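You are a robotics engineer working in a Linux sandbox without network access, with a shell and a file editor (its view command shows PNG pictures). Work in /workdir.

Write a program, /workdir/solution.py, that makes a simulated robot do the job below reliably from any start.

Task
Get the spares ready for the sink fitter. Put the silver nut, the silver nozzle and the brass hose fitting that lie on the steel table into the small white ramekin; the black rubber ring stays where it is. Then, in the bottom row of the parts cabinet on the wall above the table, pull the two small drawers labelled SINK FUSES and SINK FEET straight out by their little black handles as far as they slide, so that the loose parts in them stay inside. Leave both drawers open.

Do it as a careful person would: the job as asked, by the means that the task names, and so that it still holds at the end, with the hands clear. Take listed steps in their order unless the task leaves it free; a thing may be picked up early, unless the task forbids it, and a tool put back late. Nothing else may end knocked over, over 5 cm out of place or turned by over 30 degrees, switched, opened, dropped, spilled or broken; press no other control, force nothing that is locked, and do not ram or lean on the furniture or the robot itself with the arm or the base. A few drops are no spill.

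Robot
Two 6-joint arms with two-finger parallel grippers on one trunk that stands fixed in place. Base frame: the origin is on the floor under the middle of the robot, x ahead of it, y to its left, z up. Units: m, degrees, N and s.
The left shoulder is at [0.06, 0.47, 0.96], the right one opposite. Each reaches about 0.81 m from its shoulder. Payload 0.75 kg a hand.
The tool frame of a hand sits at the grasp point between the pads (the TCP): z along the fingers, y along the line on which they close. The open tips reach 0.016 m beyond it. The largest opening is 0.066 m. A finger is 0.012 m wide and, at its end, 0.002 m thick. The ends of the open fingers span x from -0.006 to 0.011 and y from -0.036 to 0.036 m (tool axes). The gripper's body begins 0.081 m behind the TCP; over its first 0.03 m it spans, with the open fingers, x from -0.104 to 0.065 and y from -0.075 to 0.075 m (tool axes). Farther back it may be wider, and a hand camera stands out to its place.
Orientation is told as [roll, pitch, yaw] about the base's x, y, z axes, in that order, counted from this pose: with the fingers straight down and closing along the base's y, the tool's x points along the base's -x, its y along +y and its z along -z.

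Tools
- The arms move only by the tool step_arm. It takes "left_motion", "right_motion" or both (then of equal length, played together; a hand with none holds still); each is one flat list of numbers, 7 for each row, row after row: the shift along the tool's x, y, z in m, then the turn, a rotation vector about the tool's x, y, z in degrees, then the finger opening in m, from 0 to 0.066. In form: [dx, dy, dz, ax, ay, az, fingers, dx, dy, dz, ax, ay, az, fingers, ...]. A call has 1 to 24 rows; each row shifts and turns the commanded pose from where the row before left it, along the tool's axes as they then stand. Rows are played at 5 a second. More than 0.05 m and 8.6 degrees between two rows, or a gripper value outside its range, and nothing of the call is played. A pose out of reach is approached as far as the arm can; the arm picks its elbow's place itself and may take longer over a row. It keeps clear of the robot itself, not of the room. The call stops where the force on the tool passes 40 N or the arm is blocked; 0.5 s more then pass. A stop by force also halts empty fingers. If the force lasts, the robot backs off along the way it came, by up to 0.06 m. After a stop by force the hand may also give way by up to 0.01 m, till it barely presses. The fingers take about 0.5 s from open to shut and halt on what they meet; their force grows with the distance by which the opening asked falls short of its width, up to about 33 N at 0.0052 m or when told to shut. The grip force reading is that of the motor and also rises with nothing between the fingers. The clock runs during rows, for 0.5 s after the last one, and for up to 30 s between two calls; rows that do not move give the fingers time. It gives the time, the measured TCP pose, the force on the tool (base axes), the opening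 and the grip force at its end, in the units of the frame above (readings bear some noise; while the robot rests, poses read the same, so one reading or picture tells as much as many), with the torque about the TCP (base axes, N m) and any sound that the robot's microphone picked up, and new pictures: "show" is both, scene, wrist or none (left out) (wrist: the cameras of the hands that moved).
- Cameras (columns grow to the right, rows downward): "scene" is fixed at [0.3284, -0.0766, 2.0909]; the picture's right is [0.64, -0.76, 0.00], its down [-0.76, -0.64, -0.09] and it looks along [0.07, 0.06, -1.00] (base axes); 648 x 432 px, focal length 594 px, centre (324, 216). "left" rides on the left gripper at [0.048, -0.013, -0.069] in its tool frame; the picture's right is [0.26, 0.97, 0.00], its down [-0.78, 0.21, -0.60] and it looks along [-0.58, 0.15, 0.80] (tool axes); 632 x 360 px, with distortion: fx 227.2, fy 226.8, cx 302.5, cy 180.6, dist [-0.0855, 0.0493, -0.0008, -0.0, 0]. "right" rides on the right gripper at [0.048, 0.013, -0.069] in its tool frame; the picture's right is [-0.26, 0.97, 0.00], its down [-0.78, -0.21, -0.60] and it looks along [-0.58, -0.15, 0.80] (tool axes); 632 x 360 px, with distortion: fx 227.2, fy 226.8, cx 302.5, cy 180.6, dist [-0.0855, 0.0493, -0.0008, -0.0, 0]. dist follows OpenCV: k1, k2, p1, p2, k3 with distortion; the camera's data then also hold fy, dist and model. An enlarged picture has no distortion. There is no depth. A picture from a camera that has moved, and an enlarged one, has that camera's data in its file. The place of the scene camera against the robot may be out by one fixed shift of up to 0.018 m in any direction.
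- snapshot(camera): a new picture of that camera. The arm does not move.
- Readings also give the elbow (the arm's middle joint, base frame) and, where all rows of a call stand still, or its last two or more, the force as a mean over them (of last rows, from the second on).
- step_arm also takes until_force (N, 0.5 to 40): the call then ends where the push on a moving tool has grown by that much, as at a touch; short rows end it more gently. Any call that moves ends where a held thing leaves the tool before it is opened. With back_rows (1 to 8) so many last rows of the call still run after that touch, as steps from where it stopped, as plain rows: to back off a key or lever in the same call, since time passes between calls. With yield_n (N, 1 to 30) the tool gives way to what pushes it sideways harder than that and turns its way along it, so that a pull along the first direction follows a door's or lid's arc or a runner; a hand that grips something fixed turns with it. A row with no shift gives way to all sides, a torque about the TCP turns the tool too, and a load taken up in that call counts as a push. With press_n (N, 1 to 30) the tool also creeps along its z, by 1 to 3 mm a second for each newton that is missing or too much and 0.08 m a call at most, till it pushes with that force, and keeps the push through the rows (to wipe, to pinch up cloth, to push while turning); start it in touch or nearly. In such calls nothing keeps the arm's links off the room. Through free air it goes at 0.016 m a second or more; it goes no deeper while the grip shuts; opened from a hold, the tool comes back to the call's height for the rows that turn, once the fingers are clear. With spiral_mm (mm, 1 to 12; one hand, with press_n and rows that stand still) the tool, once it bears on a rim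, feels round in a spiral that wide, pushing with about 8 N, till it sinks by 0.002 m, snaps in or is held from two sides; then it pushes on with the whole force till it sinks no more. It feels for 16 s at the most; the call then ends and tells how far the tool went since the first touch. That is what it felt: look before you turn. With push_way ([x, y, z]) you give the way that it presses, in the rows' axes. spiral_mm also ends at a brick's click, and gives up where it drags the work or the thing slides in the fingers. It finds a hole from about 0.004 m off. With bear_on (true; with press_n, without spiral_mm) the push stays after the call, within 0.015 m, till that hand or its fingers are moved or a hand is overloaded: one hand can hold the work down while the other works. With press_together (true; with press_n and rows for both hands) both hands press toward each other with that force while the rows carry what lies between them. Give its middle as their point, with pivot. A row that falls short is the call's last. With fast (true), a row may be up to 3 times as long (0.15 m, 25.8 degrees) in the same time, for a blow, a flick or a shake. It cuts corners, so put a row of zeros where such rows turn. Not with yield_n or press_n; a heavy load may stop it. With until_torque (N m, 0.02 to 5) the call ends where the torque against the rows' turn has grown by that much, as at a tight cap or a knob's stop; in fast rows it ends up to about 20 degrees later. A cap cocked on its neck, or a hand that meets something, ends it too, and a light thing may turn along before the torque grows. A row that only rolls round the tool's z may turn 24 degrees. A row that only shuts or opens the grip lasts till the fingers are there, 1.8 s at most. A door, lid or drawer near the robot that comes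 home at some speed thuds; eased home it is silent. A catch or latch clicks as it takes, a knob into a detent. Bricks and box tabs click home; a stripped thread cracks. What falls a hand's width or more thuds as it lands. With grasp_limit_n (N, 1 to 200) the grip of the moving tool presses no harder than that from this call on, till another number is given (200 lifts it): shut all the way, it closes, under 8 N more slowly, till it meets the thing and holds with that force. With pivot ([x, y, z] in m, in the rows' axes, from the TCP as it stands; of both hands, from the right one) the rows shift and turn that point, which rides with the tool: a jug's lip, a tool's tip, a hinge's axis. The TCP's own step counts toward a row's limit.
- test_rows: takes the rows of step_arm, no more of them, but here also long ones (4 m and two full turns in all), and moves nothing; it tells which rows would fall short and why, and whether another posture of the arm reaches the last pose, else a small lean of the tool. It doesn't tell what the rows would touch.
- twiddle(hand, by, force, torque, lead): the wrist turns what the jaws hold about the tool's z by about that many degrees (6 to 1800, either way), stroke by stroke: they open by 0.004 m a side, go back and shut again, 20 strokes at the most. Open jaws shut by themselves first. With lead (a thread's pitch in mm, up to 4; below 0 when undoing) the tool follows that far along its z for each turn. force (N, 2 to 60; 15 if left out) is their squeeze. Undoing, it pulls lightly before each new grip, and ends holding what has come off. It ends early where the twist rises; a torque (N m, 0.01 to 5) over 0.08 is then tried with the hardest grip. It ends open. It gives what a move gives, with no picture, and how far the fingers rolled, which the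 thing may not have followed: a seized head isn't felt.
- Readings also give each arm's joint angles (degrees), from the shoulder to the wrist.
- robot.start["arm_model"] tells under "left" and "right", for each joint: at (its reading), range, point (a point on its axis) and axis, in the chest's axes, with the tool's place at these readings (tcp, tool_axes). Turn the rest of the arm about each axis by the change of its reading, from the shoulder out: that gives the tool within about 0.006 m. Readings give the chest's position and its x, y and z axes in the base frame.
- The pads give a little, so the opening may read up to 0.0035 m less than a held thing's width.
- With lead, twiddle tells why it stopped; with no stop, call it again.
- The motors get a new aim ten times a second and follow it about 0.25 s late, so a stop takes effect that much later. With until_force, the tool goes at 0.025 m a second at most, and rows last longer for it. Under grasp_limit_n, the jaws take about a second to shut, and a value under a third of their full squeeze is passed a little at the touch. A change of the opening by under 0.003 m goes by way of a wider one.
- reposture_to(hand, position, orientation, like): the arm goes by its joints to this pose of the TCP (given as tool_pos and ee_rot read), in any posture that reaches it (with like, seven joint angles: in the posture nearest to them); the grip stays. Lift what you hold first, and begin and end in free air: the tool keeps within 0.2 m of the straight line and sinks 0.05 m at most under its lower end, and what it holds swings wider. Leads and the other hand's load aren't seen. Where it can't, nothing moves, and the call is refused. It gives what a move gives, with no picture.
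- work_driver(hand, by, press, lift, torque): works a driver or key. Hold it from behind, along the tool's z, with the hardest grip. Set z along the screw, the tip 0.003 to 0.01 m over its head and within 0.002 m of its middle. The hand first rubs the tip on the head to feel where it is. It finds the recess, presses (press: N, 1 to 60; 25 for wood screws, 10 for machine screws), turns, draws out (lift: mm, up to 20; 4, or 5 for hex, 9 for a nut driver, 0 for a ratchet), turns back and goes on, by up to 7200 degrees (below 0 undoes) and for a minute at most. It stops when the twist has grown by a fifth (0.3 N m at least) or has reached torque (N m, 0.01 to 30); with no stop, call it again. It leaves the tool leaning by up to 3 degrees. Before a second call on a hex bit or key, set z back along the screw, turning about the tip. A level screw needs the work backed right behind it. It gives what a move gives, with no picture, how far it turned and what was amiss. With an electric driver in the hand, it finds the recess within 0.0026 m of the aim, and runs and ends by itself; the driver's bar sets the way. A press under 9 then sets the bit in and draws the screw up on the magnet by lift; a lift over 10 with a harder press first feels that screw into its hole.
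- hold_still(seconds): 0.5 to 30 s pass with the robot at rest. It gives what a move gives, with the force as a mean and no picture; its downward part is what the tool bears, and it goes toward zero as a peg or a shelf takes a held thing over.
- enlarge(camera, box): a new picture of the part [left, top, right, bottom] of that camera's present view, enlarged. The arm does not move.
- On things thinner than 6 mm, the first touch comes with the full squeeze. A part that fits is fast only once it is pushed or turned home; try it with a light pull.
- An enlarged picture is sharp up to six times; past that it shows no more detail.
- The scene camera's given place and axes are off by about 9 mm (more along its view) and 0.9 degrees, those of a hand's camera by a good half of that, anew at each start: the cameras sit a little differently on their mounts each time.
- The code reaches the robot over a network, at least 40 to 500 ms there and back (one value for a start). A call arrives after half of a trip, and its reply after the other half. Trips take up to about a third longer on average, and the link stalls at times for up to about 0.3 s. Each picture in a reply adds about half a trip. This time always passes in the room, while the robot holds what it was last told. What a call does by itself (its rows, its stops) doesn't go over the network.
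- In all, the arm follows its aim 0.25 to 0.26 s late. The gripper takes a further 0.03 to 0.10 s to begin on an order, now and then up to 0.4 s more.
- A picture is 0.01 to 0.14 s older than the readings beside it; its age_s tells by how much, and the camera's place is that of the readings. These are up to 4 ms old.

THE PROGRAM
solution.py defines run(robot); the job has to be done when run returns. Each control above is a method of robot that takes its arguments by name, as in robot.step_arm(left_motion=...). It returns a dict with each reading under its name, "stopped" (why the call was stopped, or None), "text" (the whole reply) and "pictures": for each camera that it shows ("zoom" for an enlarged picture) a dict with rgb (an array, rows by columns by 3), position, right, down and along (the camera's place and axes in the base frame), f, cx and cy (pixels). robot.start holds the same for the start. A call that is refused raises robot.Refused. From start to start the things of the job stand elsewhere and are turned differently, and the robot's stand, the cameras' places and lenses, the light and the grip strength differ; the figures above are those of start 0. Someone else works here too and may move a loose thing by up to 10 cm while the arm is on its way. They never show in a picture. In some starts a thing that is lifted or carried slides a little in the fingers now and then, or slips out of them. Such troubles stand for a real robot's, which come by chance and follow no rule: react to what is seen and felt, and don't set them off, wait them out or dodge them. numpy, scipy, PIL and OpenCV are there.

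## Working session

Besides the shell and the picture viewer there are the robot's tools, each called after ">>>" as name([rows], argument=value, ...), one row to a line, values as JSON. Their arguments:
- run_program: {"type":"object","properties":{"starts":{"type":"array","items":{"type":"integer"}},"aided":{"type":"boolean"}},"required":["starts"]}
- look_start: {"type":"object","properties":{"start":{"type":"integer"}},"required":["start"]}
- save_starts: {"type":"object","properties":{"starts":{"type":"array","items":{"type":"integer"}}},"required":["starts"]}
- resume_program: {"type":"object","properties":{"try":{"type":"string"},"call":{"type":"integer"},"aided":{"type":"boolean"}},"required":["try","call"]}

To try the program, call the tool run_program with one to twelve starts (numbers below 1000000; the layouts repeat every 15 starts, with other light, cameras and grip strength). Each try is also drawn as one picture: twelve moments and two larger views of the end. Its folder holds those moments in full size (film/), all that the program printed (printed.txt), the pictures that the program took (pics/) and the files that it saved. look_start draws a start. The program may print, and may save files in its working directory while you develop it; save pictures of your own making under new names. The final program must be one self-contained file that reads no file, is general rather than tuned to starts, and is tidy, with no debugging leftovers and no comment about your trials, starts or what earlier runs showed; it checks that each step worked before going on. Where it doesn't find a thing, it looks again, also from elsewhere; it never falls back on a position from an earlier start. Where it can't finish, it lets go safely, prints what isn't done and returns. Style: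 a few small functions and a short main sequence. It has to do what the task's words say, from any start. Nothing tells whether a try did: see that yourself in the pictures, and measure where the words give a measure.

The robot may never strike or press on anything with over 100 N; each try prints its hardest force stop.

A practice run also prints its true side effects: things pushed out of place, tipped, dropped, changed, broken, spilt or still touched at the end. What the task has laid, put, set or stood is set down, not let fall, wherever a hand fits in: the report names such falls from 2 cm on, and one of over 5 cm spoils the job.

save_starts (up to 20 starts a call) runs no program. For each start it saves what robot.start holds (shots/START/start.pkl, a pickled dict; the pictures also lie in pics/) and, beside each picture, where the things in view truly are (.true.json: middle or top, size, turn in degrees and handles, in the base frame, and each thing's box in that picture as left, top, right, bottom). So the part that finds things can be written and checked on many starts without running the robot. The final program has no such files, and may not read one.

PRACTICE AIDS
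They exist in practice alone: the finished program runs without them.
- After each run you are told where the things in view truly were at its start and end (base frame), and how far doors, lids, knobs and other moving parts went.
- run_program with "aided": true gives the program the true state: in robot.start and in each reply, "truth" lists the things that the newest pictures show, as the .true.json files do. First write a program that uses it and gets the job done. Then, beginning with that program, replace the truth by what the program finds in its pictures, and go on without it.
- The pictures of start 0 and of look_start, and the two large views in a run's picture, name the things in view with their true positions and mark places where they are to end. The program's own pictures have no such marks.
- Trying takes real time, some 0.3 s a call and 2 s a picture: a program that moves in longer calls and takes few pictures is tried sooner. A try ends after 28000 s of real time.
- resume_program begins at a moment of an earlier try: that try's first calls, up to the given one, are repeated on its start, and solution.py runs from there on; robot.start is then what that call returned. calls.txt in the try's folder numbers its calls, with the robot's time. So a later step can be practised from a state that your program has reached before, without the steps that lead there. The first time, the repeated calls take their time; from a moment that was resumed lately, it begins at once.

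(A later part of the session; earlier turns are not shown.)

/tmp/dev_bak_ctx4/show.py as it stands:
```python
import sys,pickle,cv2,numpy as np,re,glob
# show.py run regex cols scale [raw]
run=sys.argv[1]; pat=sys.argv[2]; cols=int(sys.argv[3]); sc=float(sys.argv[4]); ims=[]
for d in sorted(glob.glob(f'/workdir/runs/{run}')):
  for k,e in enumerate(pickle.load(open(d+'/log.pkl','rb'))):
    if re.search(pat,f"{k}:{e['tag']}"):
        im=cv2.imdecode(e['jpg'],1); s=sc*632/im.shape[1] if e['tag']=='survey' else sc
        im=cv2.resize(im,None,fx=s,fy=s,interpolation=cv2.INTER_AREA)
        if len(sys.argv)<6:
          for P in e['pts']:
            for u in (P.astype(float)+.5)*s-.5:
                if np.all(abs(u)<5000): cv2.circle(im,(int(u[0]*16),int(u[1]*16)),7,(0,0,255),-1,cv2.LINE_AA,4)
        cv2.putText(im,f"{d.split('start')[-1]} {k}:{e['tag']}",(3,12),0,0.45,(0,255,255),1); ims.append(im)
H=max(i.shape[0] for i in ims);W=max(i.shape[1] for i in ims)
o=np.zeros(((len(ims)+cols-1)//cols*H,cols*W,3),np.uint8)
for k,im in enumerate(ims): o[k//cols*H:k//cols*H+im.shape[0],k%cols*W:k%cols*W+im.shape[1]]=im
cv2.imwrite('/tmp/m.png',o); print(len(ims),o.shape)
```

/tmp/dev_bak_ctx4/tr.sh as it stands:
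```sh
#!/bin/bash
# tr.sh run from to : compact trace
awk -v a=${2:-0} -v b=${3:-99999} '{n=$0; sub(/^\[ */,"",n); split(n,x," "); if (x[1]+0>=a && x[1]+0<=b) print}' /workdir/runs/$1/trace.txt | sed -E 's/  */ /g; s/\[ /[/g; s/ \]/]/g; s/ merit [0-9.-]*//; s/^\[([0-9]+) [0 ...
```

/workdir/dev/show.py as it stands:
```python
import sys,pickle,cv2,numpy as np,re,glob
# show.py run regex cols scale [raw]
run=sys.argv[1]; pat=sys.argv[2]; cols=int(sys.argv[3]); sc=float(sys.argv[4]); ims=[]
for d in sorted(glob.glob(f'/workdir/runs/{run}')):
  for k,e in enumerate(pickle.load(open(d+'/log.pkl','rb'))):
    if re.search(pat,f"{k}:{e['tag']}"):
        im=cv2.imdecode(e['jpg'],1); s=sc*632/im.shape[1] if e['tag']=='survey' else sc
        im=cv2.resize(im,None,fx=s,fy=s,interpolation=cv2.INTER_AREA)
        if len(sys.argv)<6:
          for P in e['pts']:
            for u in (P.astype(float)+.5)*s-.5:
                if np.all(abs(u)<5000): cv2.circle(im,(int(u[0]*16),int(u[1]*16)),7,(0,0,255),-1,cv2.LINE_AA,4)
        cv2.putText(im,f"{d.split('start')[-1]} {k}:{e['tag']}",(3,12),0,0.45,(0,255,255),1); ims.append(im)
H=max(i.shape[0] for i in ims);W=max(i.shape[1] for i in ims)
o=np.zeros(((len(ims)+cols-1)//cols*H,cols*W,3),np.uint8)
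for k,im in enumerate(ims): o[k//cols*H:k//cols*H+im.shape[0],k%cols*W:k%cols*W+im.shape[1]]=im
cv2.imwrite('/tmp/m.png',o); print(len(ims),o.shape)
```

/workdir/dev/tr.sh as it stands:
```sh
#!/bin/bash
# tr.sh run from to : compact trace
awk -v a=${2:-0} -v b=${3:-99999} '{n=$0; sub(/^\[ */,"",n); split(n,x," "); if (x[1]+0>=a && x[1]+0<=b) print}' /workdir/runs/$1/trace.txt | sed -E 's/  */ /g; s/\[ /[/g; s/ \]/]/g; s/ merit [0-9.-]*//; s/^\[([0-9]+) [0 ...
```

>>> run_program(starts=[271,273,274,276,278,280,282,284], aided=true)

```text
start 271: the program ran to its end; ended at 417 s after 239 calls; force stops 0; side effects: none; picture: runs/019_start271/film.png
truly, at the start (base frame, m): wash arm nut middle [0.386, -0.024, 0.888], turned 113.0 degrees; ramekin middle [0.524, 0.064, 0.901], turned 97.0 degrees; rinse nozzle middle [0.46, -0.185, 0.892], turned -100.0 degrees; hose tail middle [0.544, -0.122, 0.899], turned 106.0 degrees; sink fuses drawer middle [0.618, -0.148, 1.223], slid to -0.0 (shut 0.0, open 0.13); sink feet drawer middle [0.544, -0.222, 1.223], slid to -0.0 (shut 0.0, open 0.13); measuring jug middle [0.408, 0.691, 0.945], turned 45.0 degrees; sponge middle [0.53, 0.629, 0.896]
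truly, at the end (base frame, m): wash arm nut middle [0.539, 0.057, 0.894], turned 65.0 degrees; ramekin middle [0.524, 0.065, 0.901], turned 97.0 degrees; rinse nozzle middle [0.506, 0.076, 0.896], turned -163.0 degrees; hose tail middle [0.534, 0.075, 0.904], turned 94.0 degrees; sink fuses drawer middle [0.618, -0.148, 1.223], slid to -0.0 (shut 0.0, open 0.13); sink feet drawer middle [0.544, -0.222, 1.223], slid to -0.0 (shut 0.0, open 0.13)
truly, parts that move: sink fuses drawer slides from 0 (shut) to 130 (open) mm: -0 at the start, -0 to -0 on the way, -0 at the end; sink feet drawer slides from 0 (shut) to 130 (open) mm: -0 at the start, -0 to -0 on the way, -0 at the end; glass feet drawer slides from 0 (shut) to 130 (open) mm: 0 at the start, 0 to 0 on the way, 0 at the end; sink tails drawer slides from 0 (shut) to 130 (open) mm: 0 at the start, 0 to 0 on the way, 0 at the end; glass fuses drawer slides from 0 (shut) to 130 (open) mm: -0 at the start, -0 to -0 on the way, -0 at the end; sink seals drawer slides from 0 (shut) to 130 (open) mm: 0 at the start, 0 to 0 on the way, 0 at the end; glass tails drawer slides from 0 (shut) to 130 (open) mm: 0 at the start, 0 to 0 on the way, 0 at the end; sink nuts drawer slides from 0 (shut) to 130 (open) mm: -0 at the start, -0 to -0 on the way, -0 at the end
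the nut slipped out of the fingers
the nozzle slipped out of the fingers
the hose fitting slipped out of the fingers
Not done: SINK FUSES is not fully open; SINK FEET is not fully open.

start 273: the program ran to its end; ended at 298 s after 167 calls; force stops 0; side effects: none; picture: runs/019_start273/film.png
truly, at the start (base frame, m): wash arm nut middle [0.467, 0.086, 0.888], turned 168.0 degrees; ramekin middle [0.573, 0.156, 0.901], turned 89.0 degrees; rinse nozzle middle [0.5, 0.039, 0.892], turned 34.0 degrees; hose tail middle [0.442, -0.062, 0.899], turned 152.0 degrees; sink fuses drawer middle [0.618, -0.148, 1.223], slid to -0.0 (shut 0.0, open 0.13); sink feet drawer middle [0.544, -0.222, 1.223], slid to -0.0 (shut 0.0, open 0.13); measuring jug middle [0.408, 0.691, 0.945], turned 45.0 degrees; sponge middle [0.53, 0.629, 0.896]
truly, at the end (base frame, m): wash arm nut middle [0.592, 0.147, 0.894], turned 163.0 degrees; ramekin middle [0.577, 0.153, 0.901], turned 88.0 degrees; rinse nozzle middle [0.565, 0.161, 0.895], turned 89.0 degrees; hose tail middle [0.531, 0.036, 0.891], turned 155.0 degrees; sink fuses drawer middle [0.618, -0.148, 1.223], slid to -0.0 (shut 0.0, open 0.13); sink feet drawer middle [0.544, -0.222, 1.223], slid to -0.0 (shut 0.0, open 0.13)
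truly, parts that move: sink fuses drawer slides from 0 (shut) to 130 (open) mm: -0 at the start, -0 to -0 on the way, -0 at the end; sink feet drawer slides from 0 (shut) to 130 (open) mm: -0 at the start, -0 to -0 on the way, -0 at the end; sink tails drawer slides from 0 (shut) to 130 (open) mm: 0 at the start, 0 to 0 on the way, 0 at the end; glass fuses drawer slides from 0 (shut) to 130 (open) mm: -0 at the start, -0 to -0 on the way, -0 at the end; sink seals drawer slides from 0 (shut) to 130 (open) mm: 0 at the start, 0 to 0 on the way, 0 at the end; sink nuts drawer slides from 0 (shut) to 130 (open) mm: -0 at the start, -0 to -0 on the way, -0 at the end; glass tails drawer slides from 0 (shut) to 130 (open) mm: 0 at the start, 0 to 0 on the way, 0 at the end; glass seals drawer slides from 0 (shut) to 130 (open) mm: 0 at the start, 0 to 0 on the way, 0 at the end
the nut slipped out of the fingers
the nozzle slipped out of the fingers
the hose fitting slipped out of the fingers
Not done: SINK FUSES is not fully open; SINK FEET is not fully open.

start 274: the program ran to its end; ended at 228 s after 125 calls; force stops 0; side effects: none; picture: runs/019_start274/film.png
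truly, at the start (base frame, m): wash arm nut middle [0.433, -0.065, 0.888], turned -118.0 degrees; ramekin middle [0.562, 0.056, 0.901], turned 39.0 degrees; rinse nozzle middle [0.527, -0.047, 0.892], turned -101.0 degrees; hose tail middle [0.658, -0.051, 0.899], turned -172.0 degrees; sink fuses drawer middle [0.653, -0.183, 1.223], slid to -0.0 (shut 0.0, open 0.13); sink feet drawer middle [0.579, -0.257, 1.223], slid to -0.0 (shut 0.0, open 0.13); can crusher ram middle [0.384, -0.483, 1.201], slid to 0.0 (shut 0.0, open 0.112); glass feet drawer middle [0.579, -0.257, 1.308], slid to 0.0 (shut 0.0, open 0.13); measuring jug middle [0.443, 0.655, 0.945], turned 45.0 degrees; glass fuses drawer middle [0.653, -0.183, 1.308], slid to -0.0 (shut 0.0, open 0.13); pot feet drawer middle [0.579, -0.257, 1.393], slid to -0.0 (shut 0.0, open 0.13); sponge middle [0.566, 0.594, 0.896]; sink tails drawer middle [0.728, -0.109, 1.223], slid to 0.0 (shut 0.0, open 0.13); pot fuses drawer middle [0.653, -0.183, 1.393], slid to -0.0 (shut 0.0, open 0.13); glass tails drawer middle [0.728, -0.109, 1.308], slid to 0.0 (shut 0.0, open 0.13)
truly, at the end (base frame, m): wash arm nut middle [0.573, 0.053, 0.894], turned -101.0 degrees; ramekin middle [0.562, 0.056, 0.901], turned 39.0 degrees; rinse nozzle middle [0.548, 0.069, 0.898], turned -88.0 degrees; hose tail middle [0.545, 0.042, 0.909], turned -151.0 degrees; sink fuses drawer middle [0.653, -0.183, 1.223], slid to -0.0 (shut 0.0, open 0.13); sink feet drawer middle [0.579, -0.257, 1.223], slid to -0.0 (shut 0.0, open 0.13); can crusher ram middle [0.384, -0.483, 1.201], slid to 0.0 (shut 0.0, open 0.112)
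truly, parts that move: sink fuses drawer slides from 0 (shut) to 130 (open) mm: -0 at the start, -0 to -0 on the way, -0 at the end; sink feet drawer slides from 0 (shut) to 130 (open) mm: -0 at the start, -0 to -0 on the way, -0 at the end; can crusher ram slides from 0 (shut) to 112 (open) mm: 0 at the start, 0 to 0 on the way, 0 at the end; glass feet drawer slides from 0 (shut) to 130 (open) mm: 0 at the start, 0 to 0 on the way, 0 at the end; glass fuses drawer slides from 0 (shut) to 130 (open) mm: -0 at the start, -0 to -0 on the way, -0 at the end; pot feet drawer slides from 0 (shut) to 130 (open) mm: -0 at the start, -0 to -0 on the way, -0 at the end; sink tails drawer slides from 0 (shut) to 130 (open) mm: 0 at the start, 0 to 0 on the way, 0 at the end; pot fuses drawer slides from 0 (shut) to 130 (open) mm: -0 at the start, -0 to -0 on the way, -0 at the end
the nut slipped out of the fingers
the nozzle slipped out of the fingers
the hose fitting slipped out of the fingers
Not done: SINK FUSES is not fully open; SINK FEET is not fully open.

start 276: the program ran to its end; ended at 558 s after 270 calls; force stops 0; side effects: none; picture: runs/019_start276/film.png
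truly, at the start (base frame, m): wash arm nut middle [0.426, -0.12, 0.888], turned -110.0 degrees; ramekin middle [0.636, 0.015, 0.901], turned -51.0 degrees; rinse nozzle middle [0.519, 0.001, 0.892], turned -94.0 degrees; hose tail middle [0.495, -0.048, 0.899], turned 81.0 degrees; sink fuses drawer middle [0.689, -0.219, 1.223], slid to -0.0 (shut 0.0, open 0.13); sink feet drawer middle [0.615, -0.293, 1.223], slid to -0.0 (shut 0.0, open 0.13); can crusher ram middle [0.419, -0.518, 1.201], slid to 0.0 (shut 0.0, open 0.112); measuring jug middle [0.479, 0.62, 0.945], turned 45.0 degrees; can crusher lever middle [0.412, -0.511, 1.469], turned to 0.0 degrees (shut 0.0, open 100.0); glass feet drawer middle [0.615, -0.293, 1.308], slid to 0.0 (shut 0.0, open 0.13); sponge middle [0.601, 0.559, 0.896]; pot feet drawer middle [0.615, -0.293, 1.393], slid to -0.0 (shut 0.0, open 0.13); levelling foot middle [0.584, -0.28, 1.485], turned -158.0 degrees
truly, at the end (base frame, m): wash arm nut middle [0.542, -0.006, 0.888], turned -173.0 degrees; ramekin middle [0.639, 0.013, 0.901], turned -51.0 degrees; rinse nozzle middle [0.651, 0.003, 0.898], turned 75.0 degrees; hose tail middle [0.63, 0.025, 0.897], turned 60.0 degrees; sink fuses drawer middle [0.689, -0.219, 1.223], slid to -0.0 (shut 0.0, open 0.13); sink feet drawer middle [0.615, -0.293, 1.223], slid to -0.0 (shut 0.0, open 0.13); can crusher ram middle [0.419, -0.518, 1.201], slid to 0.0 (shut 0.0, open 0.112)
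truly, parts that move: sink fuses drawer slides from 0 (shut) to 130 (open) mm: -0 at the start, -0 to -0 on the way, -0 at the end; sink feet drawer slides from 0 (shut) to 130 (open) mm: -0 at the start, -0 to -0 on the way, -0 at the end; can crusher ram slides from 0 (shut) to 112 (open) mm: 0 at the start, 0 to 0 on the way, 0 at the end; can crusher lever turns from 0 (shut) to 100 (open) degrees: 0 at the start, 0 to 0 on the way, 0 at the end; glass feet drawer slides from 0 (shut) to 130 (open) mm: 0 at the start, 0 to 0 on the way, 0 at the end; pot feet drawer slides from 0 (shut) to 130 (open) mm: -0 at the start, -0 to -0 on the way, -0 at the end; sink tails drawer slides from 0 (shut) to 130 (open) mm: 0 at the start, 0 to 0 on the way, 0 at the end; sink seals drawer slides from 0 (shut) to 130 (open) mm: 0 at the start, 0 to 0 on the way, 0 at the end
the nut slipped out of the fingers
lost sight of the nut
lost sight of the nut
lost sight of the nut
lost sight of the nut
the nozzle slipped out of the fingers
the hose fitting slipped out of the fingers
Not done: the nut is not in the ramekin; SINK FUSES is not fully open; SINK FEET is not fully open.

start 278: the program ran to its end; ended at 314 s after 202 calls; force stops 0; side effects: none; picture: runs/019_start278/film.png
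truly, at the start (base frame, m): wash arm nut middle [0.545, -0.151, 0.888], turned 67.0 degrees; ramekin middle [0.578, -0.052, 0.901], turned 175.0 degrees; rinse nozzle middle [0.49, 0.049, 0.892], turned 18.0 degrees; hose tail middle [0.444, -0.061, 0.899], turned -34.0 degrees; sink fuses drawer middle [0.618, -0.148, 1.223], slid to -0.0 (shut 0.0, open 0.13); sink feet drawer middle [0.544, -0.222, 1.223], slid to -0.0 (shut 0.0, open 0.13); measuring jug middle [0.408, 0.691, 0.945], turned 45.0 degrees; sponge middle [0.53, 0.629, 0.896]; can crusher ram middle [0.349, -0.448, 1.201], slid to 0.0 (shut 0.0, open 0.112)
truly, at the end (base frame, m): wash arm nut middle [0.6, -0.051, 0.894], turned 138.0 degrees; ramekin middle [0.582, -0.048, 0.901], turned 173.0 degrees; rinse nozzle middle [0.568, -0.05, 0.896], turned -112.0 degrees; hose tail middle [0.592, -0.032, 0.9], turned 69.0 degrees; sink fuses drawer middle [0.618, -0.148, 1.223], slid to -0.0 (shut 0.0, open 0.13); sink feet drawer middle [0.544, -0.222, 1.223], slid to -0.0 (shut 0.0, open 0.13); can crusher ram middle [0.349, -0.448, 1.201], slid to 0.0 (shut 0.0, open 0.112)
truly, parts that move: sink fuses drawer slides from 0 (shut) to 130 (open) mm: -0 at the start, -0 to -0 on the way, -0 at the end; sink feet drawer slides from 0 (shut) to 130 (open) mm: -0 at the start, -0 to -0 on the way, -0 at the end; can crusher ram slides from 0 (shut) to 112 (open) mm: 0 at the start, 0 to 0 on the way, 0 at the end; sink tails drawer slides from 0 (shut) to 130 (open) mm: 0 at the start, 0 to 0 on the way, 0 at the end; glass feet drawer slides from 0 (shut) to 130 (open) mm: 0 at the start, 0 to 0 on the way, 0 at the end; glass fuses drawer slides from 0 (shut) to 130 (open) mm: -0 at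 the start, -0 to -0 on the way, -0 at the end; glass tails drawer slides from 0 (shut) to 130 (open) mm: 0 at the start, 0 to 0 on the way, 0 at the end; sink seals drawer slides from 0 (shut) to 130 (open) mm: 0 at the start, 0 to 0 on the way, 0 at the end
the nut slipped out of the fingers
the nozzle slipped out of the fingers
the hose fitting slipped out of the fingers
Not done: SINK FUSES is not fully open; SINK FEET is not fully open.

start 280: the program ran to its end; ended at 381 s after 261 calls; force stops 14, the hardest at 53 N; side effects: none; picture: runs/019_start280/film.png
truly, at the start (base frame, m): wash arm nut middle [0.437, 0.016, 0.888], turned 58.0 degrees; ramekin middle [0.554, 0.112, 0.901], turned -137.0 degrees; rinse nozzle middle [0.54, -0.003, 0.892], turned -13.0 degrees; hose tail middle [0.472, -0.059, 0.899], turned -166.0 degrees; sink fuses drawer middle [0.618, -0.148, 1.223], slid to -0.0 (shut 0.0, open 0.13); sink feet drawer middle [0.544, -0.222, 1.223], slid to -0.0 (shut 0.0, open 0.13); measuring jug middle [0.408, 0.691, 0.945], turned 45.0 degrees; sponge middle [0.53, 0.629, 0.896]
truly, at the end (base frame, m): wash arm nut middle [0.566, 0.113, 0.894], turned 131.0 degrees; ramekin middle [0.549, 0.116, 0.901], turned -137.0 degrees; rinse nozzle middle [0.533, 0.127, 0.898], turned -5.0 degrees; hose tail middle [0.54, 0.097, 0.909], turned 148.0 degrees; sink fuses drawer middle [0.618, -0.148, 1.223], slid to -0.0 (shut 0.0, open 0.13); sink feet drawer middle [0.544, -0.222, 1.223], slid to -0.0 (shut 0.0, open 0.13)
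truly, parts that move: sink fuses drawer slides from 0 (shut) to 130 (open) mm: -0 at the start, -0 to -0 on the way, -0 at the end; sink feet drawer slides from 0 (shut) to 130 (open) mm: -0 at the start, -0 to -0 on the way, -0 at the end; sink tails drawer slides from 0 (shut) to 130 (open) mm: 0 at the start, 0 to 0 on the way, 0 at the end; glass feet drawer slides from 0 (shut) to 130 (open) mm: 0 at the start, 0 to 0 on the way, 0 at the end; glass fuses drawer slides from 0 (shut) to 130 (open) mm: -0 at the start, -0 to -0 on the way, -0 at the end; glass tails drawer slides from 0 (shut) to 130 (open) mm: 0 at the start, 0 to 0 on the way, 0 at the end; sink seals drawer slides from 0 (shut) to 130 (open) mm: 0 at the start, 0 to 0 on the way, 0 at the end; sink nuts drawer slides from 0 (shut) to 130 (open) mm: -0 at the start, -0 to -0 on the way, -0 at the end
the fingers missed the nut
Not done: SINK FUSES is not fully open; SINK FEET is not fully open.

start 282: the program ran to its end; ended at 378 s after 159 calls; force stops 0; side effects: none; picture: runs/019_start282/film.png
truly, at the start (base frame, m): wash arm nut middle [0.461, -0.218, 0.888], turned 13.0 degrees; ramekin middle [0.485, 0.047, 0.901], turned -18.0 degrees; rinse nozzle middle [0.45, -0.1, 0.892], turned -170.0 degrees; hose tail middle [0.629, -0.122, 0.899], turned -136.0 degrees; sink fuses drawer middle [0.618, -0.148, 1.223], slid to -0.0 (shut 0.0, open 0.13); sink feet drawer middle [0.544, -0.222, 1.223], slid to -0.0 (shut 0.0, open 0.13); measuring jug middle [0.408, 0.691, 0.945], turned 45.0 degrees; sponge middle [0.53, 0.629, 0.896]
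truly, at the end (base frame, m): wash arm nut middle [0.493, 0.053, 0.894], turned 31.0 degrees; ramekin middle [0.482, 0.046, 0.901], turned -22.0 degrees; rinse nozzle middle [0.476, 0.027, 0.898], turned 167.0 degrees; hose tail middle [0.463, 0.047, 0.905], turned -114.0 degrees; sink fuses drawer middle [0.618, -0.148, 1.223], slid to -0.0 (shut 0.0, open 0.13); sink feet drawer middle [0.544, -0.222, 1.223], slid to -0.0 (shut 0.0, open 0.13)
truly, parts that move: sink fuses drawer slides from 0 (shut) to 130 (open) mm: -0 at the start, -0 to -0 on the way, -0 at the end; sink feet drawer slides from 0 (shut) to 130 (open) mm: -0 at the start, -0 to -0 on the way, -0 at the end; glass feet drawer slides from 0 (shut) to 130 (open) mm: 0 at the start, 0 to 0 on the way, 0 at the end; glass fuses drawer slides from 0 (shut) to 130 (open) mm: -0 at the start, -0 to -0 on the way, -0 at the end; sink tails drawer slides from 0 (shut) to 130 (open) mm: 0 at the start, 0 to 0 on the way, 0 at the end; pot feet drawer slides from 0 (shut) to 130 (open) mm: -0 at the start, -0 to -0 on the way, -0 at the end; sink seals drawer slides from 0 (shut) to 130 (open) mm: 0 at the start, 0 to 0 on the way, 0 at the end; glass tails drawer slides from 0 (shut) to 130 (open) mm: 0 at the start, 0 to 0 on the way, 0 at the end
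Not done: SINK FUSES is not fully open; SINK FEET is not fully open.

start 284: the program ran to its end; ended at 262 s after 129 calls; force stops 0; side effects: none; picture: runs/019_start284/film.png
truly, at the start (base frame, m): wash arm nut middle [0.421, -0.151, 0.888], turned -136.0 degrees; ramekin middle [0.564, 0.015, 0.901], turned 48.0 degrees; rinse nozzle middle [0.494, -0.127, 0.892], turned 121.0 degrees; hose tail middle [0.348, -0.095, 0.899], turned 177.0 degrees; sink fuses drawer middle [0.618, -0.148, 1.223], slid to -0.0 (shut 0.0, open 0.13); sink feet drawer middle [0.544, -0.222, 1.223], slid to -0.0 (shut 0.0, open 0.13); measuring jug middle [0.408, 0.691, 0.945], turned 45.0 degrees; sponge middle [0.53, 0.629, 0.896]; can crusher ram middle [0.349, -0.448, 1.201], slid to 0.0 (shut 0.0, open 0.112)
truly, at the end (base frame, m): wash arm nut middle [0.568, 0.027, 0.894], turned 117.0 degrees; ramekin middle [0.563, 0.015, 0.901], turned 48.0 degrees; rinse nozzle middle [0.575, -0.001, 0.898], turned 47.0 degrees; hose tail middle [0.554, 0.008, 0.906], turned 151.0 degrees; sink fuses drawer middle [0.618, -0.148, 1.223], slid to -0.0 (shut 0.0, open 0.13); sink feet drawer middle [0.544, -0.222, 1.223], slid to -0.0 (shut 0.0, open 0.13); can crusher ram middle [0.349, -0.448, 1.201], slid to 0.0 (shut 0.0, open 0.112)
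truly, parts that move: sink fuses drawer slides from 0 (shut) to 130 (open) mm: -0 at the start, -0 to -0 on the way, -0 at the end; sink feet drawer slides from 0 (shut) to 130 (open) mm: -0 at the start, -0 to -0 on the way, -0 at the end; can crusher ram slides from 0 (shut) to 112 (open) mm: 0 at the start, 0 to 0 on the way, 0 at the end; glass feet drawer slides from 0 (shut) to 130 (open) mm: 0 at the start, 0 to 0 on the way, 0 at the end; sink tails drawer slides from 0 (shut) to 130 (open) mm: 0 at the start, 0 to 0 on the way, 0 at the end; glass fuses drawer slides from 0 (shut) to 130 (open) mm: -0 at the start, -0 to -0 on the way, -0 at the end; sink seals drawer slides from 0 (shut) to 130 (open) mm: 0 at the start, 0 to 0 on the way, 0 at the end; glass tails drawer slides from 0 (shut) to 130 (open) mm: 0 at the start, 0 to 0 on the way, 0 at the end
the nut slipped out of the fingers
the nozzle slipped out of the fingers
the hose fitting slipped out of the fingers
Not done: SINK FUSES is not fully open; SINK FEET is not fully open.
```

```bash
cd /workdir/dev; ./tr.sh 019_start273 | grep -E 'FAULT|dropped|held thing|SOUND|STOP|PRINT|survey|spot|LETGO|TRUTH|==' | cut -c1-220
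```

```text
0 ## FAULT ['nodrawers', None]
13 survey#0 cpu 6s rame 0.55 e[6 2]; ring 0.72; nut 0.60 e[6 3]; hose 0.52 e[6 3]; nozz 0.56 e[6 2]
13 == pick_up left ['nut']
17 spot True offsets [0.1 0 -0.1 2.7 1.3 0.6] shift [4.9 -3.7 1.7]
31 == put_in_ramekin left []
31 ## FAULT ['carry', 'nut', 0.3]
33 dropped from [496.9 108.3 963.8]
34 PRINT the nut slipped out of the fingers
45 survey#6 cpu 7s rame 0.58 e[5 1]; ring 0.72; nut 0.62 e[7 4]; hose 0.52 e[6 3]; nozz 0.59 e[5 2]
45 == pick_up left ['nut']
48 spot True offsets [0 0.3 -0.2 2.7 1.7 2.5] shift [6.7 -2.7 2.4]
66 == put_in_ramekin left []
69 spot False offsets [0 0.5 -0.4 2.7 1.9 2.8] shift [6.1 -1.9 2.2]
71 spot True offsets [-0.4 0.4 0.1 2.4 1.5 3.3] shift [10.4 -1.3 3.6]
77 TRUTH MOVED ramekin [3 -2 0] tilt 0
78 LETGO nut believed [19.3 -10.4] gap 4 tilt 7 true [14 -9] gap 4 tilt 7
91 survey#18 cpu 9s rame 0.59 e[6 3]; ring 0.73; nut 0.46 IN e[8 4]; hose 0.52 e[6 3]; nozz 0.58 e[5 2]
91 == pick_up left ['nozzle']
94 spot True offsets [-0.7 0.4 0.1 2.4 1.4 3.3] shift [10.5 1.4 4.8]
125 == put_in_ramekin left []
125 ## FAULT ['carry', 'nozzle', 0.8]
127 dropped from [577.4 141.1 985.6]
128 PRINT the nozzle slipped out of the fingers
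139 survey#26 cpu 21s rame 0.59 e[6 3]; ring 0.72; nut 0.46 IN t19 e[10 4]; hose 0.53 e[6 3]; nozz 0.33 IN t110 e[8 5]
139 == pick_up left ['hose fitting']
142 spot True offsets [-0.8 0.4 0.4 2.4 1.3 3.2] shift [13 1.9 4.6]
153 == put_in_ramekin left []
153 ## FAULT ['carry', 'hose fitting', 0.7]
155 dropped from [575.5 119.5 999.9]
156 PRINT the hose fitting slipped out of the fingers
167 survey#31 cpu 29s rame 0.59 e[6 3]; ring 0.72; nut 0.47 IN e[9 4] | MISSING ['hose fitting', 'nozzle']
167 PRINT Not done: SINK FUSES is not fully open; SINK FEET is not fully open.
```

```bash
cd /workdir/dev; ./tr.sh 019_start276 0 130 | grep -E 'FAULT|dropped|held thing|SOUND|STOP|PRINT|survey|spot|LETGO|TRUTH|==|find#|track#' | cut -c1-200
```

```text
0 ## FAULT ['nodrawers', None]
11 survey#0 cpu 7s rame 0.63 e[-14 1]; ring 0.72; nut 0.64 e[-11 2]; hose 0.50 e[-15 1]; nozz 0.56 e[-14 2]
11 == pick_up left ['nut']
15 find#2 nut r40 score 0.51 shift [8.3 -2.9 -0.3] tilt 1.5
15 spot True offsets [-0 -0 0.1 -1.2 -0.1 0.1] shift [-3.6 6 -0.6]
18 track#3 nut r16 score 0.57 shift [1.5 -3 0.7] tilt 0.7
21 track#4 nut r8 score 0.55 shift [-0.2 0.7 -0.1] tilt 0.4
25 track#5 nut r4 score 0.49 shift [-1.1 2 0.3] tilt 0.6
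29 track#6 nut r4 score 0.53 shift [0 0.4 0.3] tilt 0.4
32 track#7 nut r4 score 0.52 shift [-0.4 -0.2 0.1] tilt 0.6
38 track#8 nut r4 score 0.52 shift [-0.8 -0.3 -0.3] tilt 0.5
40 == put_in_ramekin left []
40 ## FAULT ['carry', 'nut', 0.7]
42 dropped from [551.3 -20 1005.2]
43 PRINT the nut slipped out of the fingers
52 survey#9 cpu 34s rame 0.59 e[-15 1]; ring 0.72; nut 0.55 t177 e[-16 0]; hose 0.50 e[-15 1]; nozz 0.43 e[-13 1]
52 == pick_up left ['nut']
55 find#10 nut r20 score 0.56 shift [7.8 -1.6 -2.7] tilt 179.0
55 spot True offsets [0.7 -0.3 0.5 -1.8 0.1 0] shift [-13.2 1.8 0.7]
58 track#11 nut r16 score 0.23 shift [-6.9 -0.5 -15.6] tilt 177.1
58 PRINT lost sight of the nut
67 survey#12 cpu 30s rame 0.59 e[-15 1]; ring 0.72; nut 0.55 t177 e[-16 0]; hose 0.50 e[-14 1]; nozz 0.43 e[-14 0]
67 == pick_up left ['nut']
70 find#13 nut r20 score 0.58 shift [-0.7 0.7 0.7] tilt 179.2
70 spot True offsets [0.9 -0.4 0.5 -2.1 0.2 0.4] shift [-12.6 0.1 -0.4]
73 track#14 nut r16 score 0.22 shift [-10.5 0.3 -13.4] tilt 179.4
73 PRINT lost sight of the nut
82 survey#15 cpu 22s rame 0.59 e[-14 1]; ring 0.72; nut 0.55 t177 e[-16 0]; hose 0.50 e[-14 1]; nozz 0.43 e[-12 1]
82 == pick_up left ['nut']
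85 find#16 nut r20 score 0.57 shift [0.1 -0.3 0.2] tilt 179.3
85 spot True offsets [0.9 -0.4 0.4 -2.2 0.3 0.5] shift [-12.7 -0 -0.8]
88 track#17 nut r16 score 0.29 shift [0.8 0.8 0.8] tilt 179.2
91 track#18 nut r8 score 0.35 shift [-0.9 0.8 0.2] tilt 179.0
97 track#19 nut r4 score 0.25 shift [2 0.8 -0.8] tilt 178.1
97 PRINT lost sight of the nut
107 survey#20 cpu 24s rame 0.59 e[-14 1]; ring 0.71; nut 0.55 t177 e[-16 0]; hose 0.50 e[-15 1]; nozz 0.43 e[-14 0]
107 == pick_up left ['nut']
110 find#21 nut r20 score 0.58 shift [0.7 -0.8 -1] tilt 179.1
110 spot True offsets [0.9 -0.6 0.6 -2.1 0.4 0.3] shift [-12.1 -1.2 -1.1]
113 track#22 nut r16 score 0.21 shift [-10 -0.4 -13.9] tilt 179.1
113 PRINT lost sight of the nut
122 survey#23 cpu 23s rame 0.59 e[-15 1]; ring 0.72; nut 0.55 t177 e[-16 0]; hose 0.50 e[-14 1]; nozz 0.43 e[-14 0]
122 == pick_up left ['nozzle']
125 find#24 nozzle r20 score 0.63 shift [-1.1 -0.6 1.2] tilt 1.7
125 spot True offsets [0.9 -0.6 0.6 -2 0.4 0.4] shift [-11.2 -0.7 -2.7]
128 track#25 nozzle r16 score 0.49 shift [2.2 0.5 -1] tilt 0.2
```

```bash
cd /workdir/dev; export OMP_NUM_THREADS=1 OPENBLAS_NUM_THREADS=1; python3 show.py '019_start276' '^(10|11|17|18|19|14):' 3 0.8; cp /tmp/m.png /tmp/m1.png; python3 show.py '019_start273' '^(26|31):' 1 2.0 raw; cp /tmp/m.png /tmp/m2.png
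```

```text
6 (572, 1518, 3)
2 (2826, 1264, 3)
```

View /tmp/m1.png

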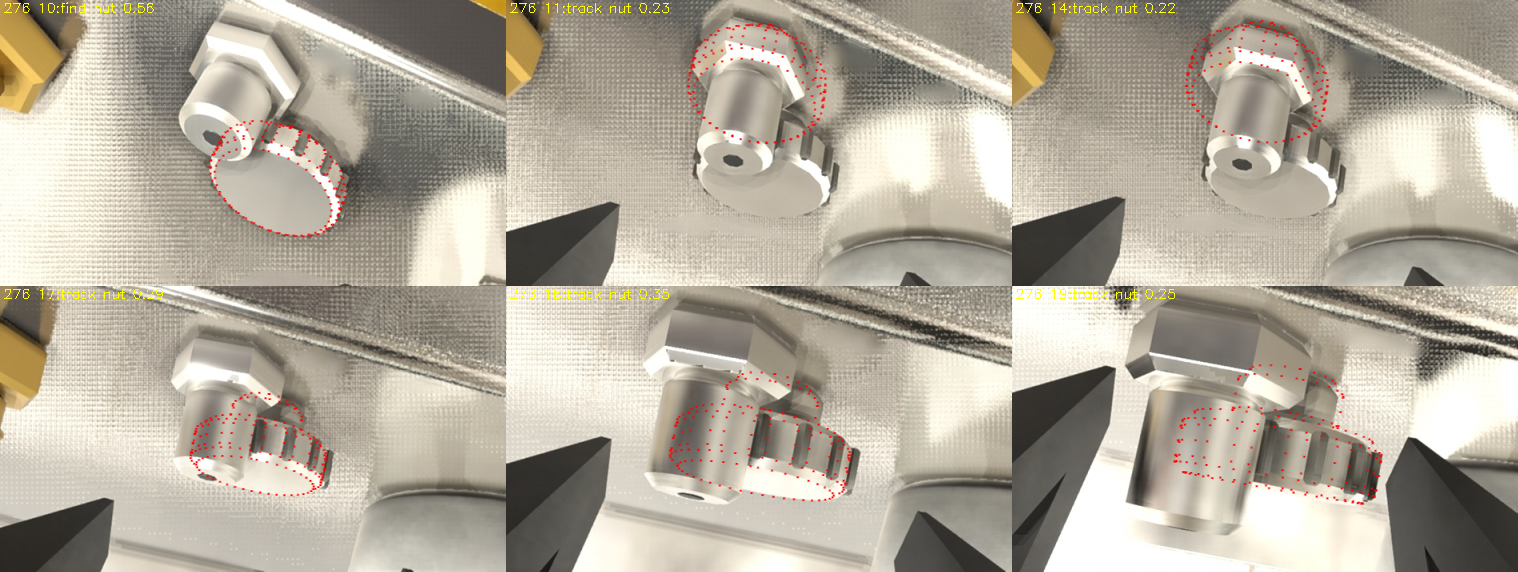

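View /tmp/m2.png

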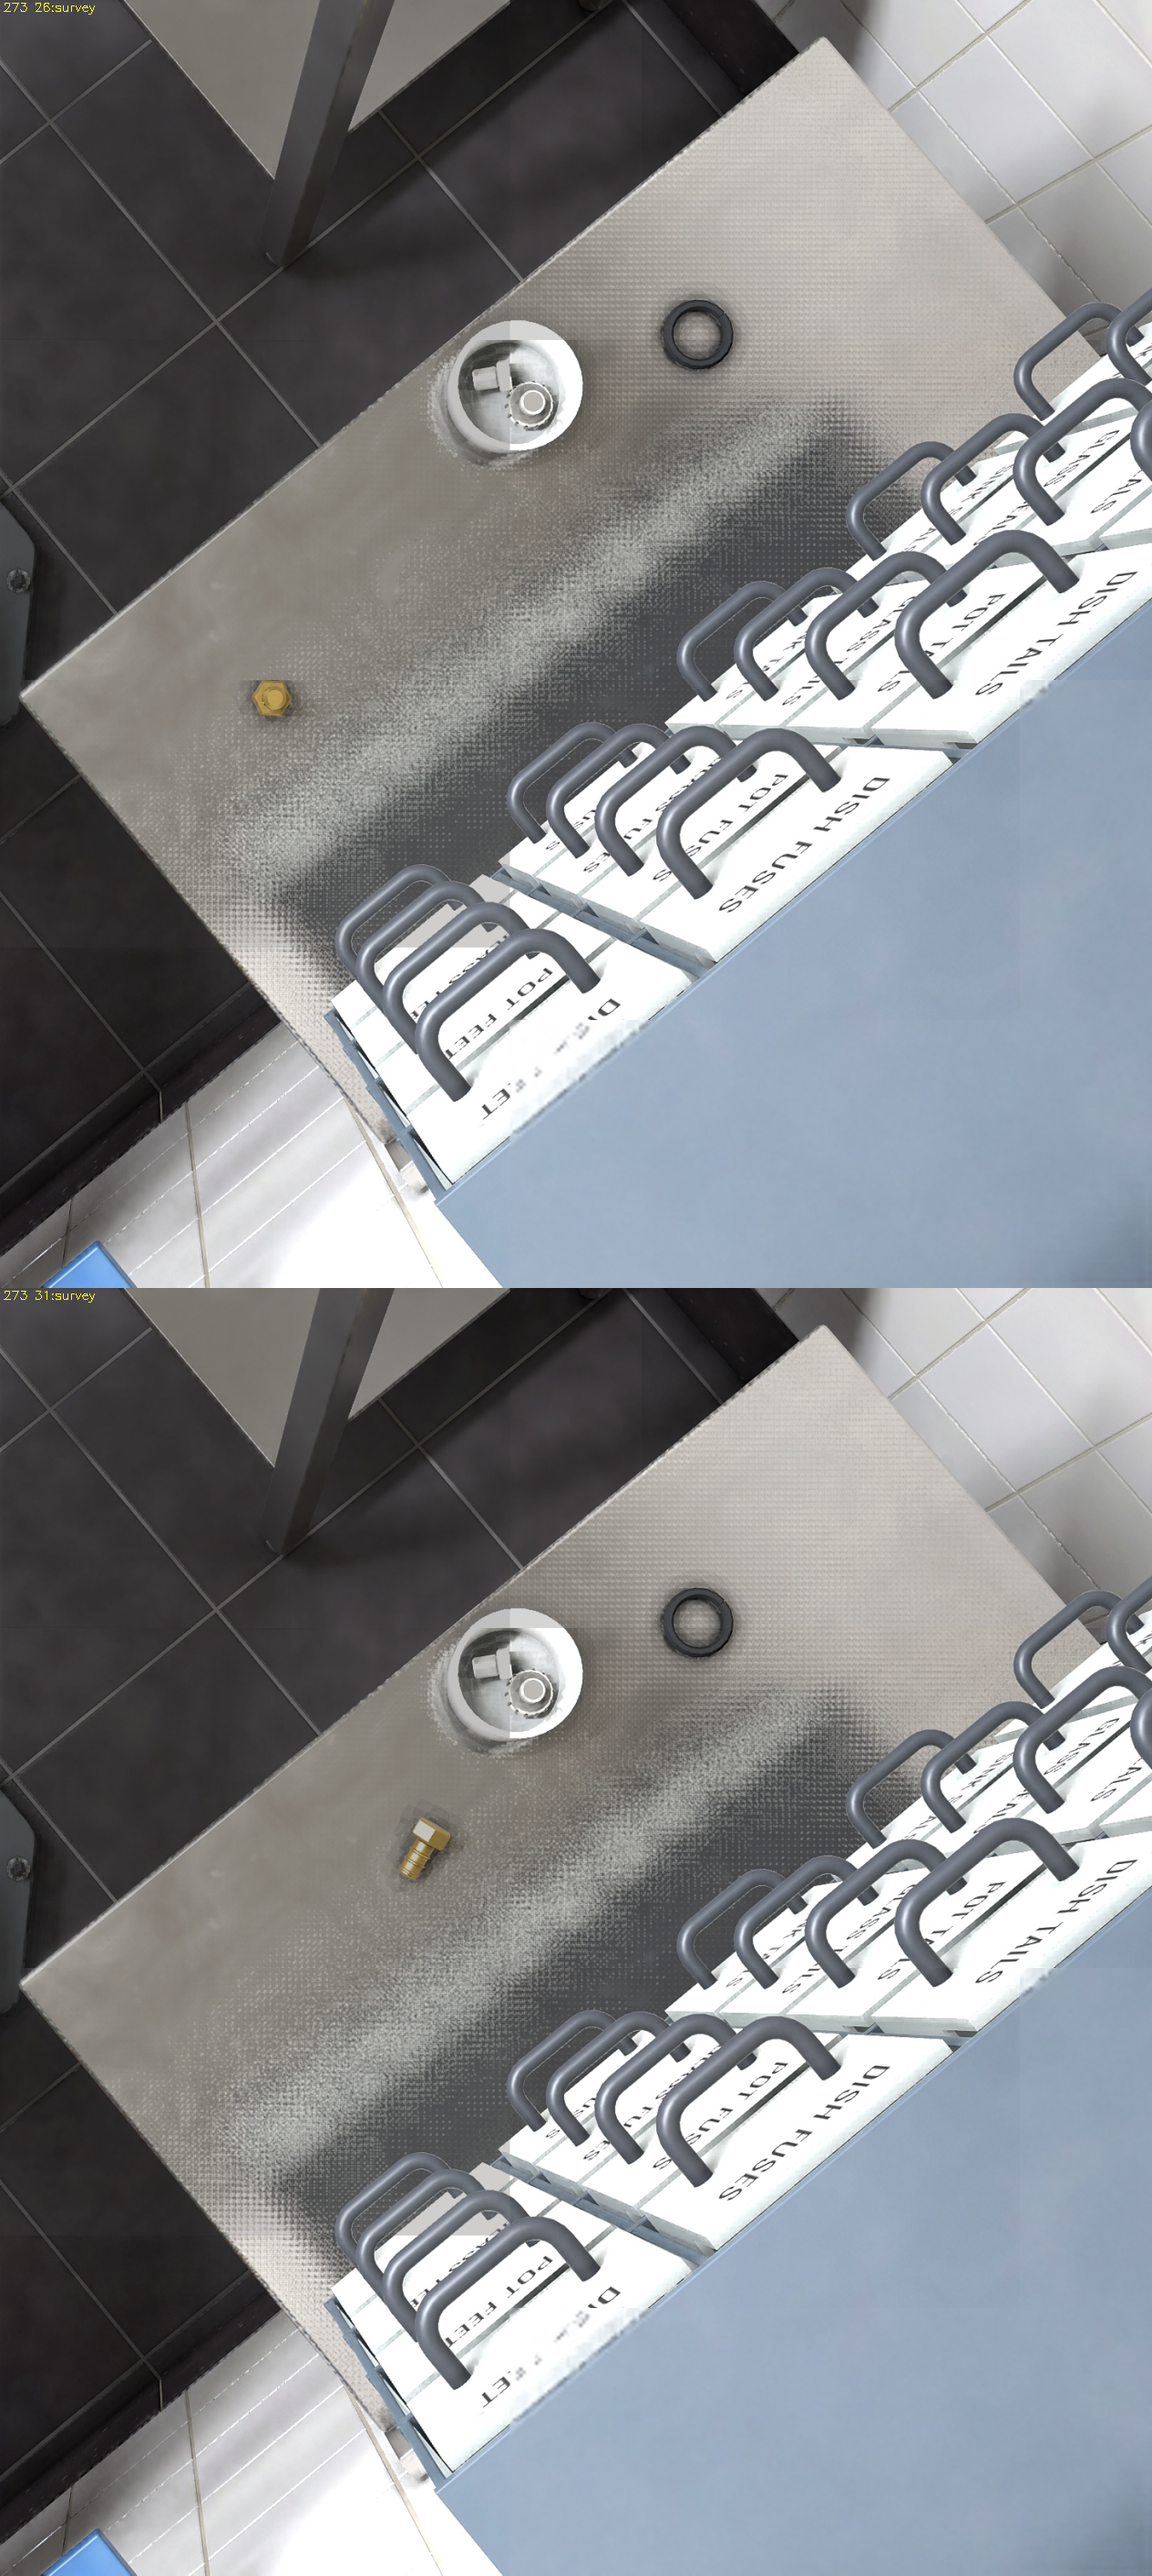

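```bash
cd /workdir/dev; cat t_surv2.py | head -60; cat ed.py; cat common.py | head -40
```

```text
# replays the surveys of a run with the present survey code
import sys; sys.path.insert(0,'/workdir/dev')
from vis import *
w=None; last=None
for e in entries(sys.argv[1],'survey'):
    run=e['id'].split('#')[0]; k=int(e['id'].split('#')[1])
    if run!=last: w=World.__new__(World); w.things={}; w.stowed={}; w.pulled={}; w.backdrop=None; last=run
    elif len(sys.argv)>2 and str(k) not in sys.argv[2].split(','): continue
    v=view_of(e); w.room=e['room']; w.scene=v; w.table_view=lambda:v; T=e['truth']; t=time.time()
    for n in PARTS:
        if w.backdrop and length(np.array(T[NAMES[n]]['centre'][:2])-T['ramekin']['centre'][:2])<0.035 and n not in w.stowed: w.note(n,SHAPES[n].resting(w.middle('ramekin')))
    old=World.search; log=[]
    def search(view,name,way): F=old(w,view,name,way); log.append((name,way,best_of(F))); return F
    w.search=search; r=w.survey(); line=e['id']
    for n,way,F in log:
        if n in PARTS: line+=f" | {n[:4]} {way[:2]} "+(f"{F[0].score:.2f} e{np.round(1000*(apply(F[0].pose,SHAPES[n].middle)-T[NAMES[n]]['centre'])[:2]).astype(int)}" if F else '-')
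    print(line,f"{time.time()-t:.0f}s",flush=True)
def sub(f,pairs):
    s=open(f).read()
    for a,b in pairs:
        assert s.count(a)==1,(f,a,s.count(a))
        s=s.replace(a,b)
    open(f,'w').write(s)
def between(f,a,b,new):
    s=open(f).read(); i=s.index(a); j=s.index(b,i+1); open(f,'w').write(s[:i]+new+s[j:])
import json,pickle,numpy as np,cv2
from scipy.spatial.transform import Rotation as Rot
from scipy.optimize import least_squares
def load(i):
    s=pickle.load(open(f'/workdir/shots/{i}/start.pkl','rb'))
    T={}
    for c in ['scene','left','right']:
        for t in json.load(open(f'/workdir/shots/{i}/pics/000_{c}.true.json'))['things']: T.setdefault(t['name'],t)
    return s,T
S=np.sqrt(.5)
RC=np.array([[S,-S,0],[S,S,0],[0,0,1]])
def origin(T):
    h=np.array(T['sink feet drawer']['handles'][0]); return np.array([h[0],h[1],0])
def proj(p,P):
    d=np.asarray(P,float)-p['position']
    z=d@p['along']; x=d@p['right']/z; y=d@p['down']/z
    if 'dist' in p:
        k1,k2,p1,p2,k3=p['dist']; r2=x*x+y*y; g=1+k1*r2+k2*r2*r2+k3*r2**3
        x,y=x*g+2*p1*x*y+p2*(r2+2*x*x),y*g+p1*(r2+2*y*y)+2*p2*x*y
    return np.stack([p['cx']+p['f']*x,p['cy']+p.get('fy',p['f'])*y],-1)
def warp(p,P):
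    uv=proj(p,P).astype(np.float32)-0.5
    return cv2.remap(p['rgb'],uv[...,0],uv[...,1],cv2.INTER_LINEAR)
def loadpic(f):
    p={k:(np.array(v) if isinstance(v,list) else v) for k,v in json.load(open(f[:-4]+'.json')).items()}
    p['rgb']=cv2.imread(f)[...,::-1].copy(); return p
def save(f,rgb): cv2.imwrite(f,np.ascontiguousarray(rgb[...,::-1]))
def adjust(p,x):
    q=dict(p); R=Rot.from_rotvec(x[3:6]).as_matrix()
    q['position']=p['position']+x[:3]
    for k in ('right','down','along'): q[k]=R@p[k]
    return q
def truecam(i):
    s,_=load(i); p=s['pictures']['scene']
    th=json.load(open(f'/workdir/shots/{i}/pics/000_scene.true.json'))['things']
    P=[];U=[]
    for t in th:
        b=t.get('box',[0,0,0,0])
        if t['name'] in('wash arm nut','ramekin','rinse nozzle','hose tail') and b[0]>0 and b[1]>0 and b[2]<647 and b[3]<431:
            c=np.array(t['centre']); 
```

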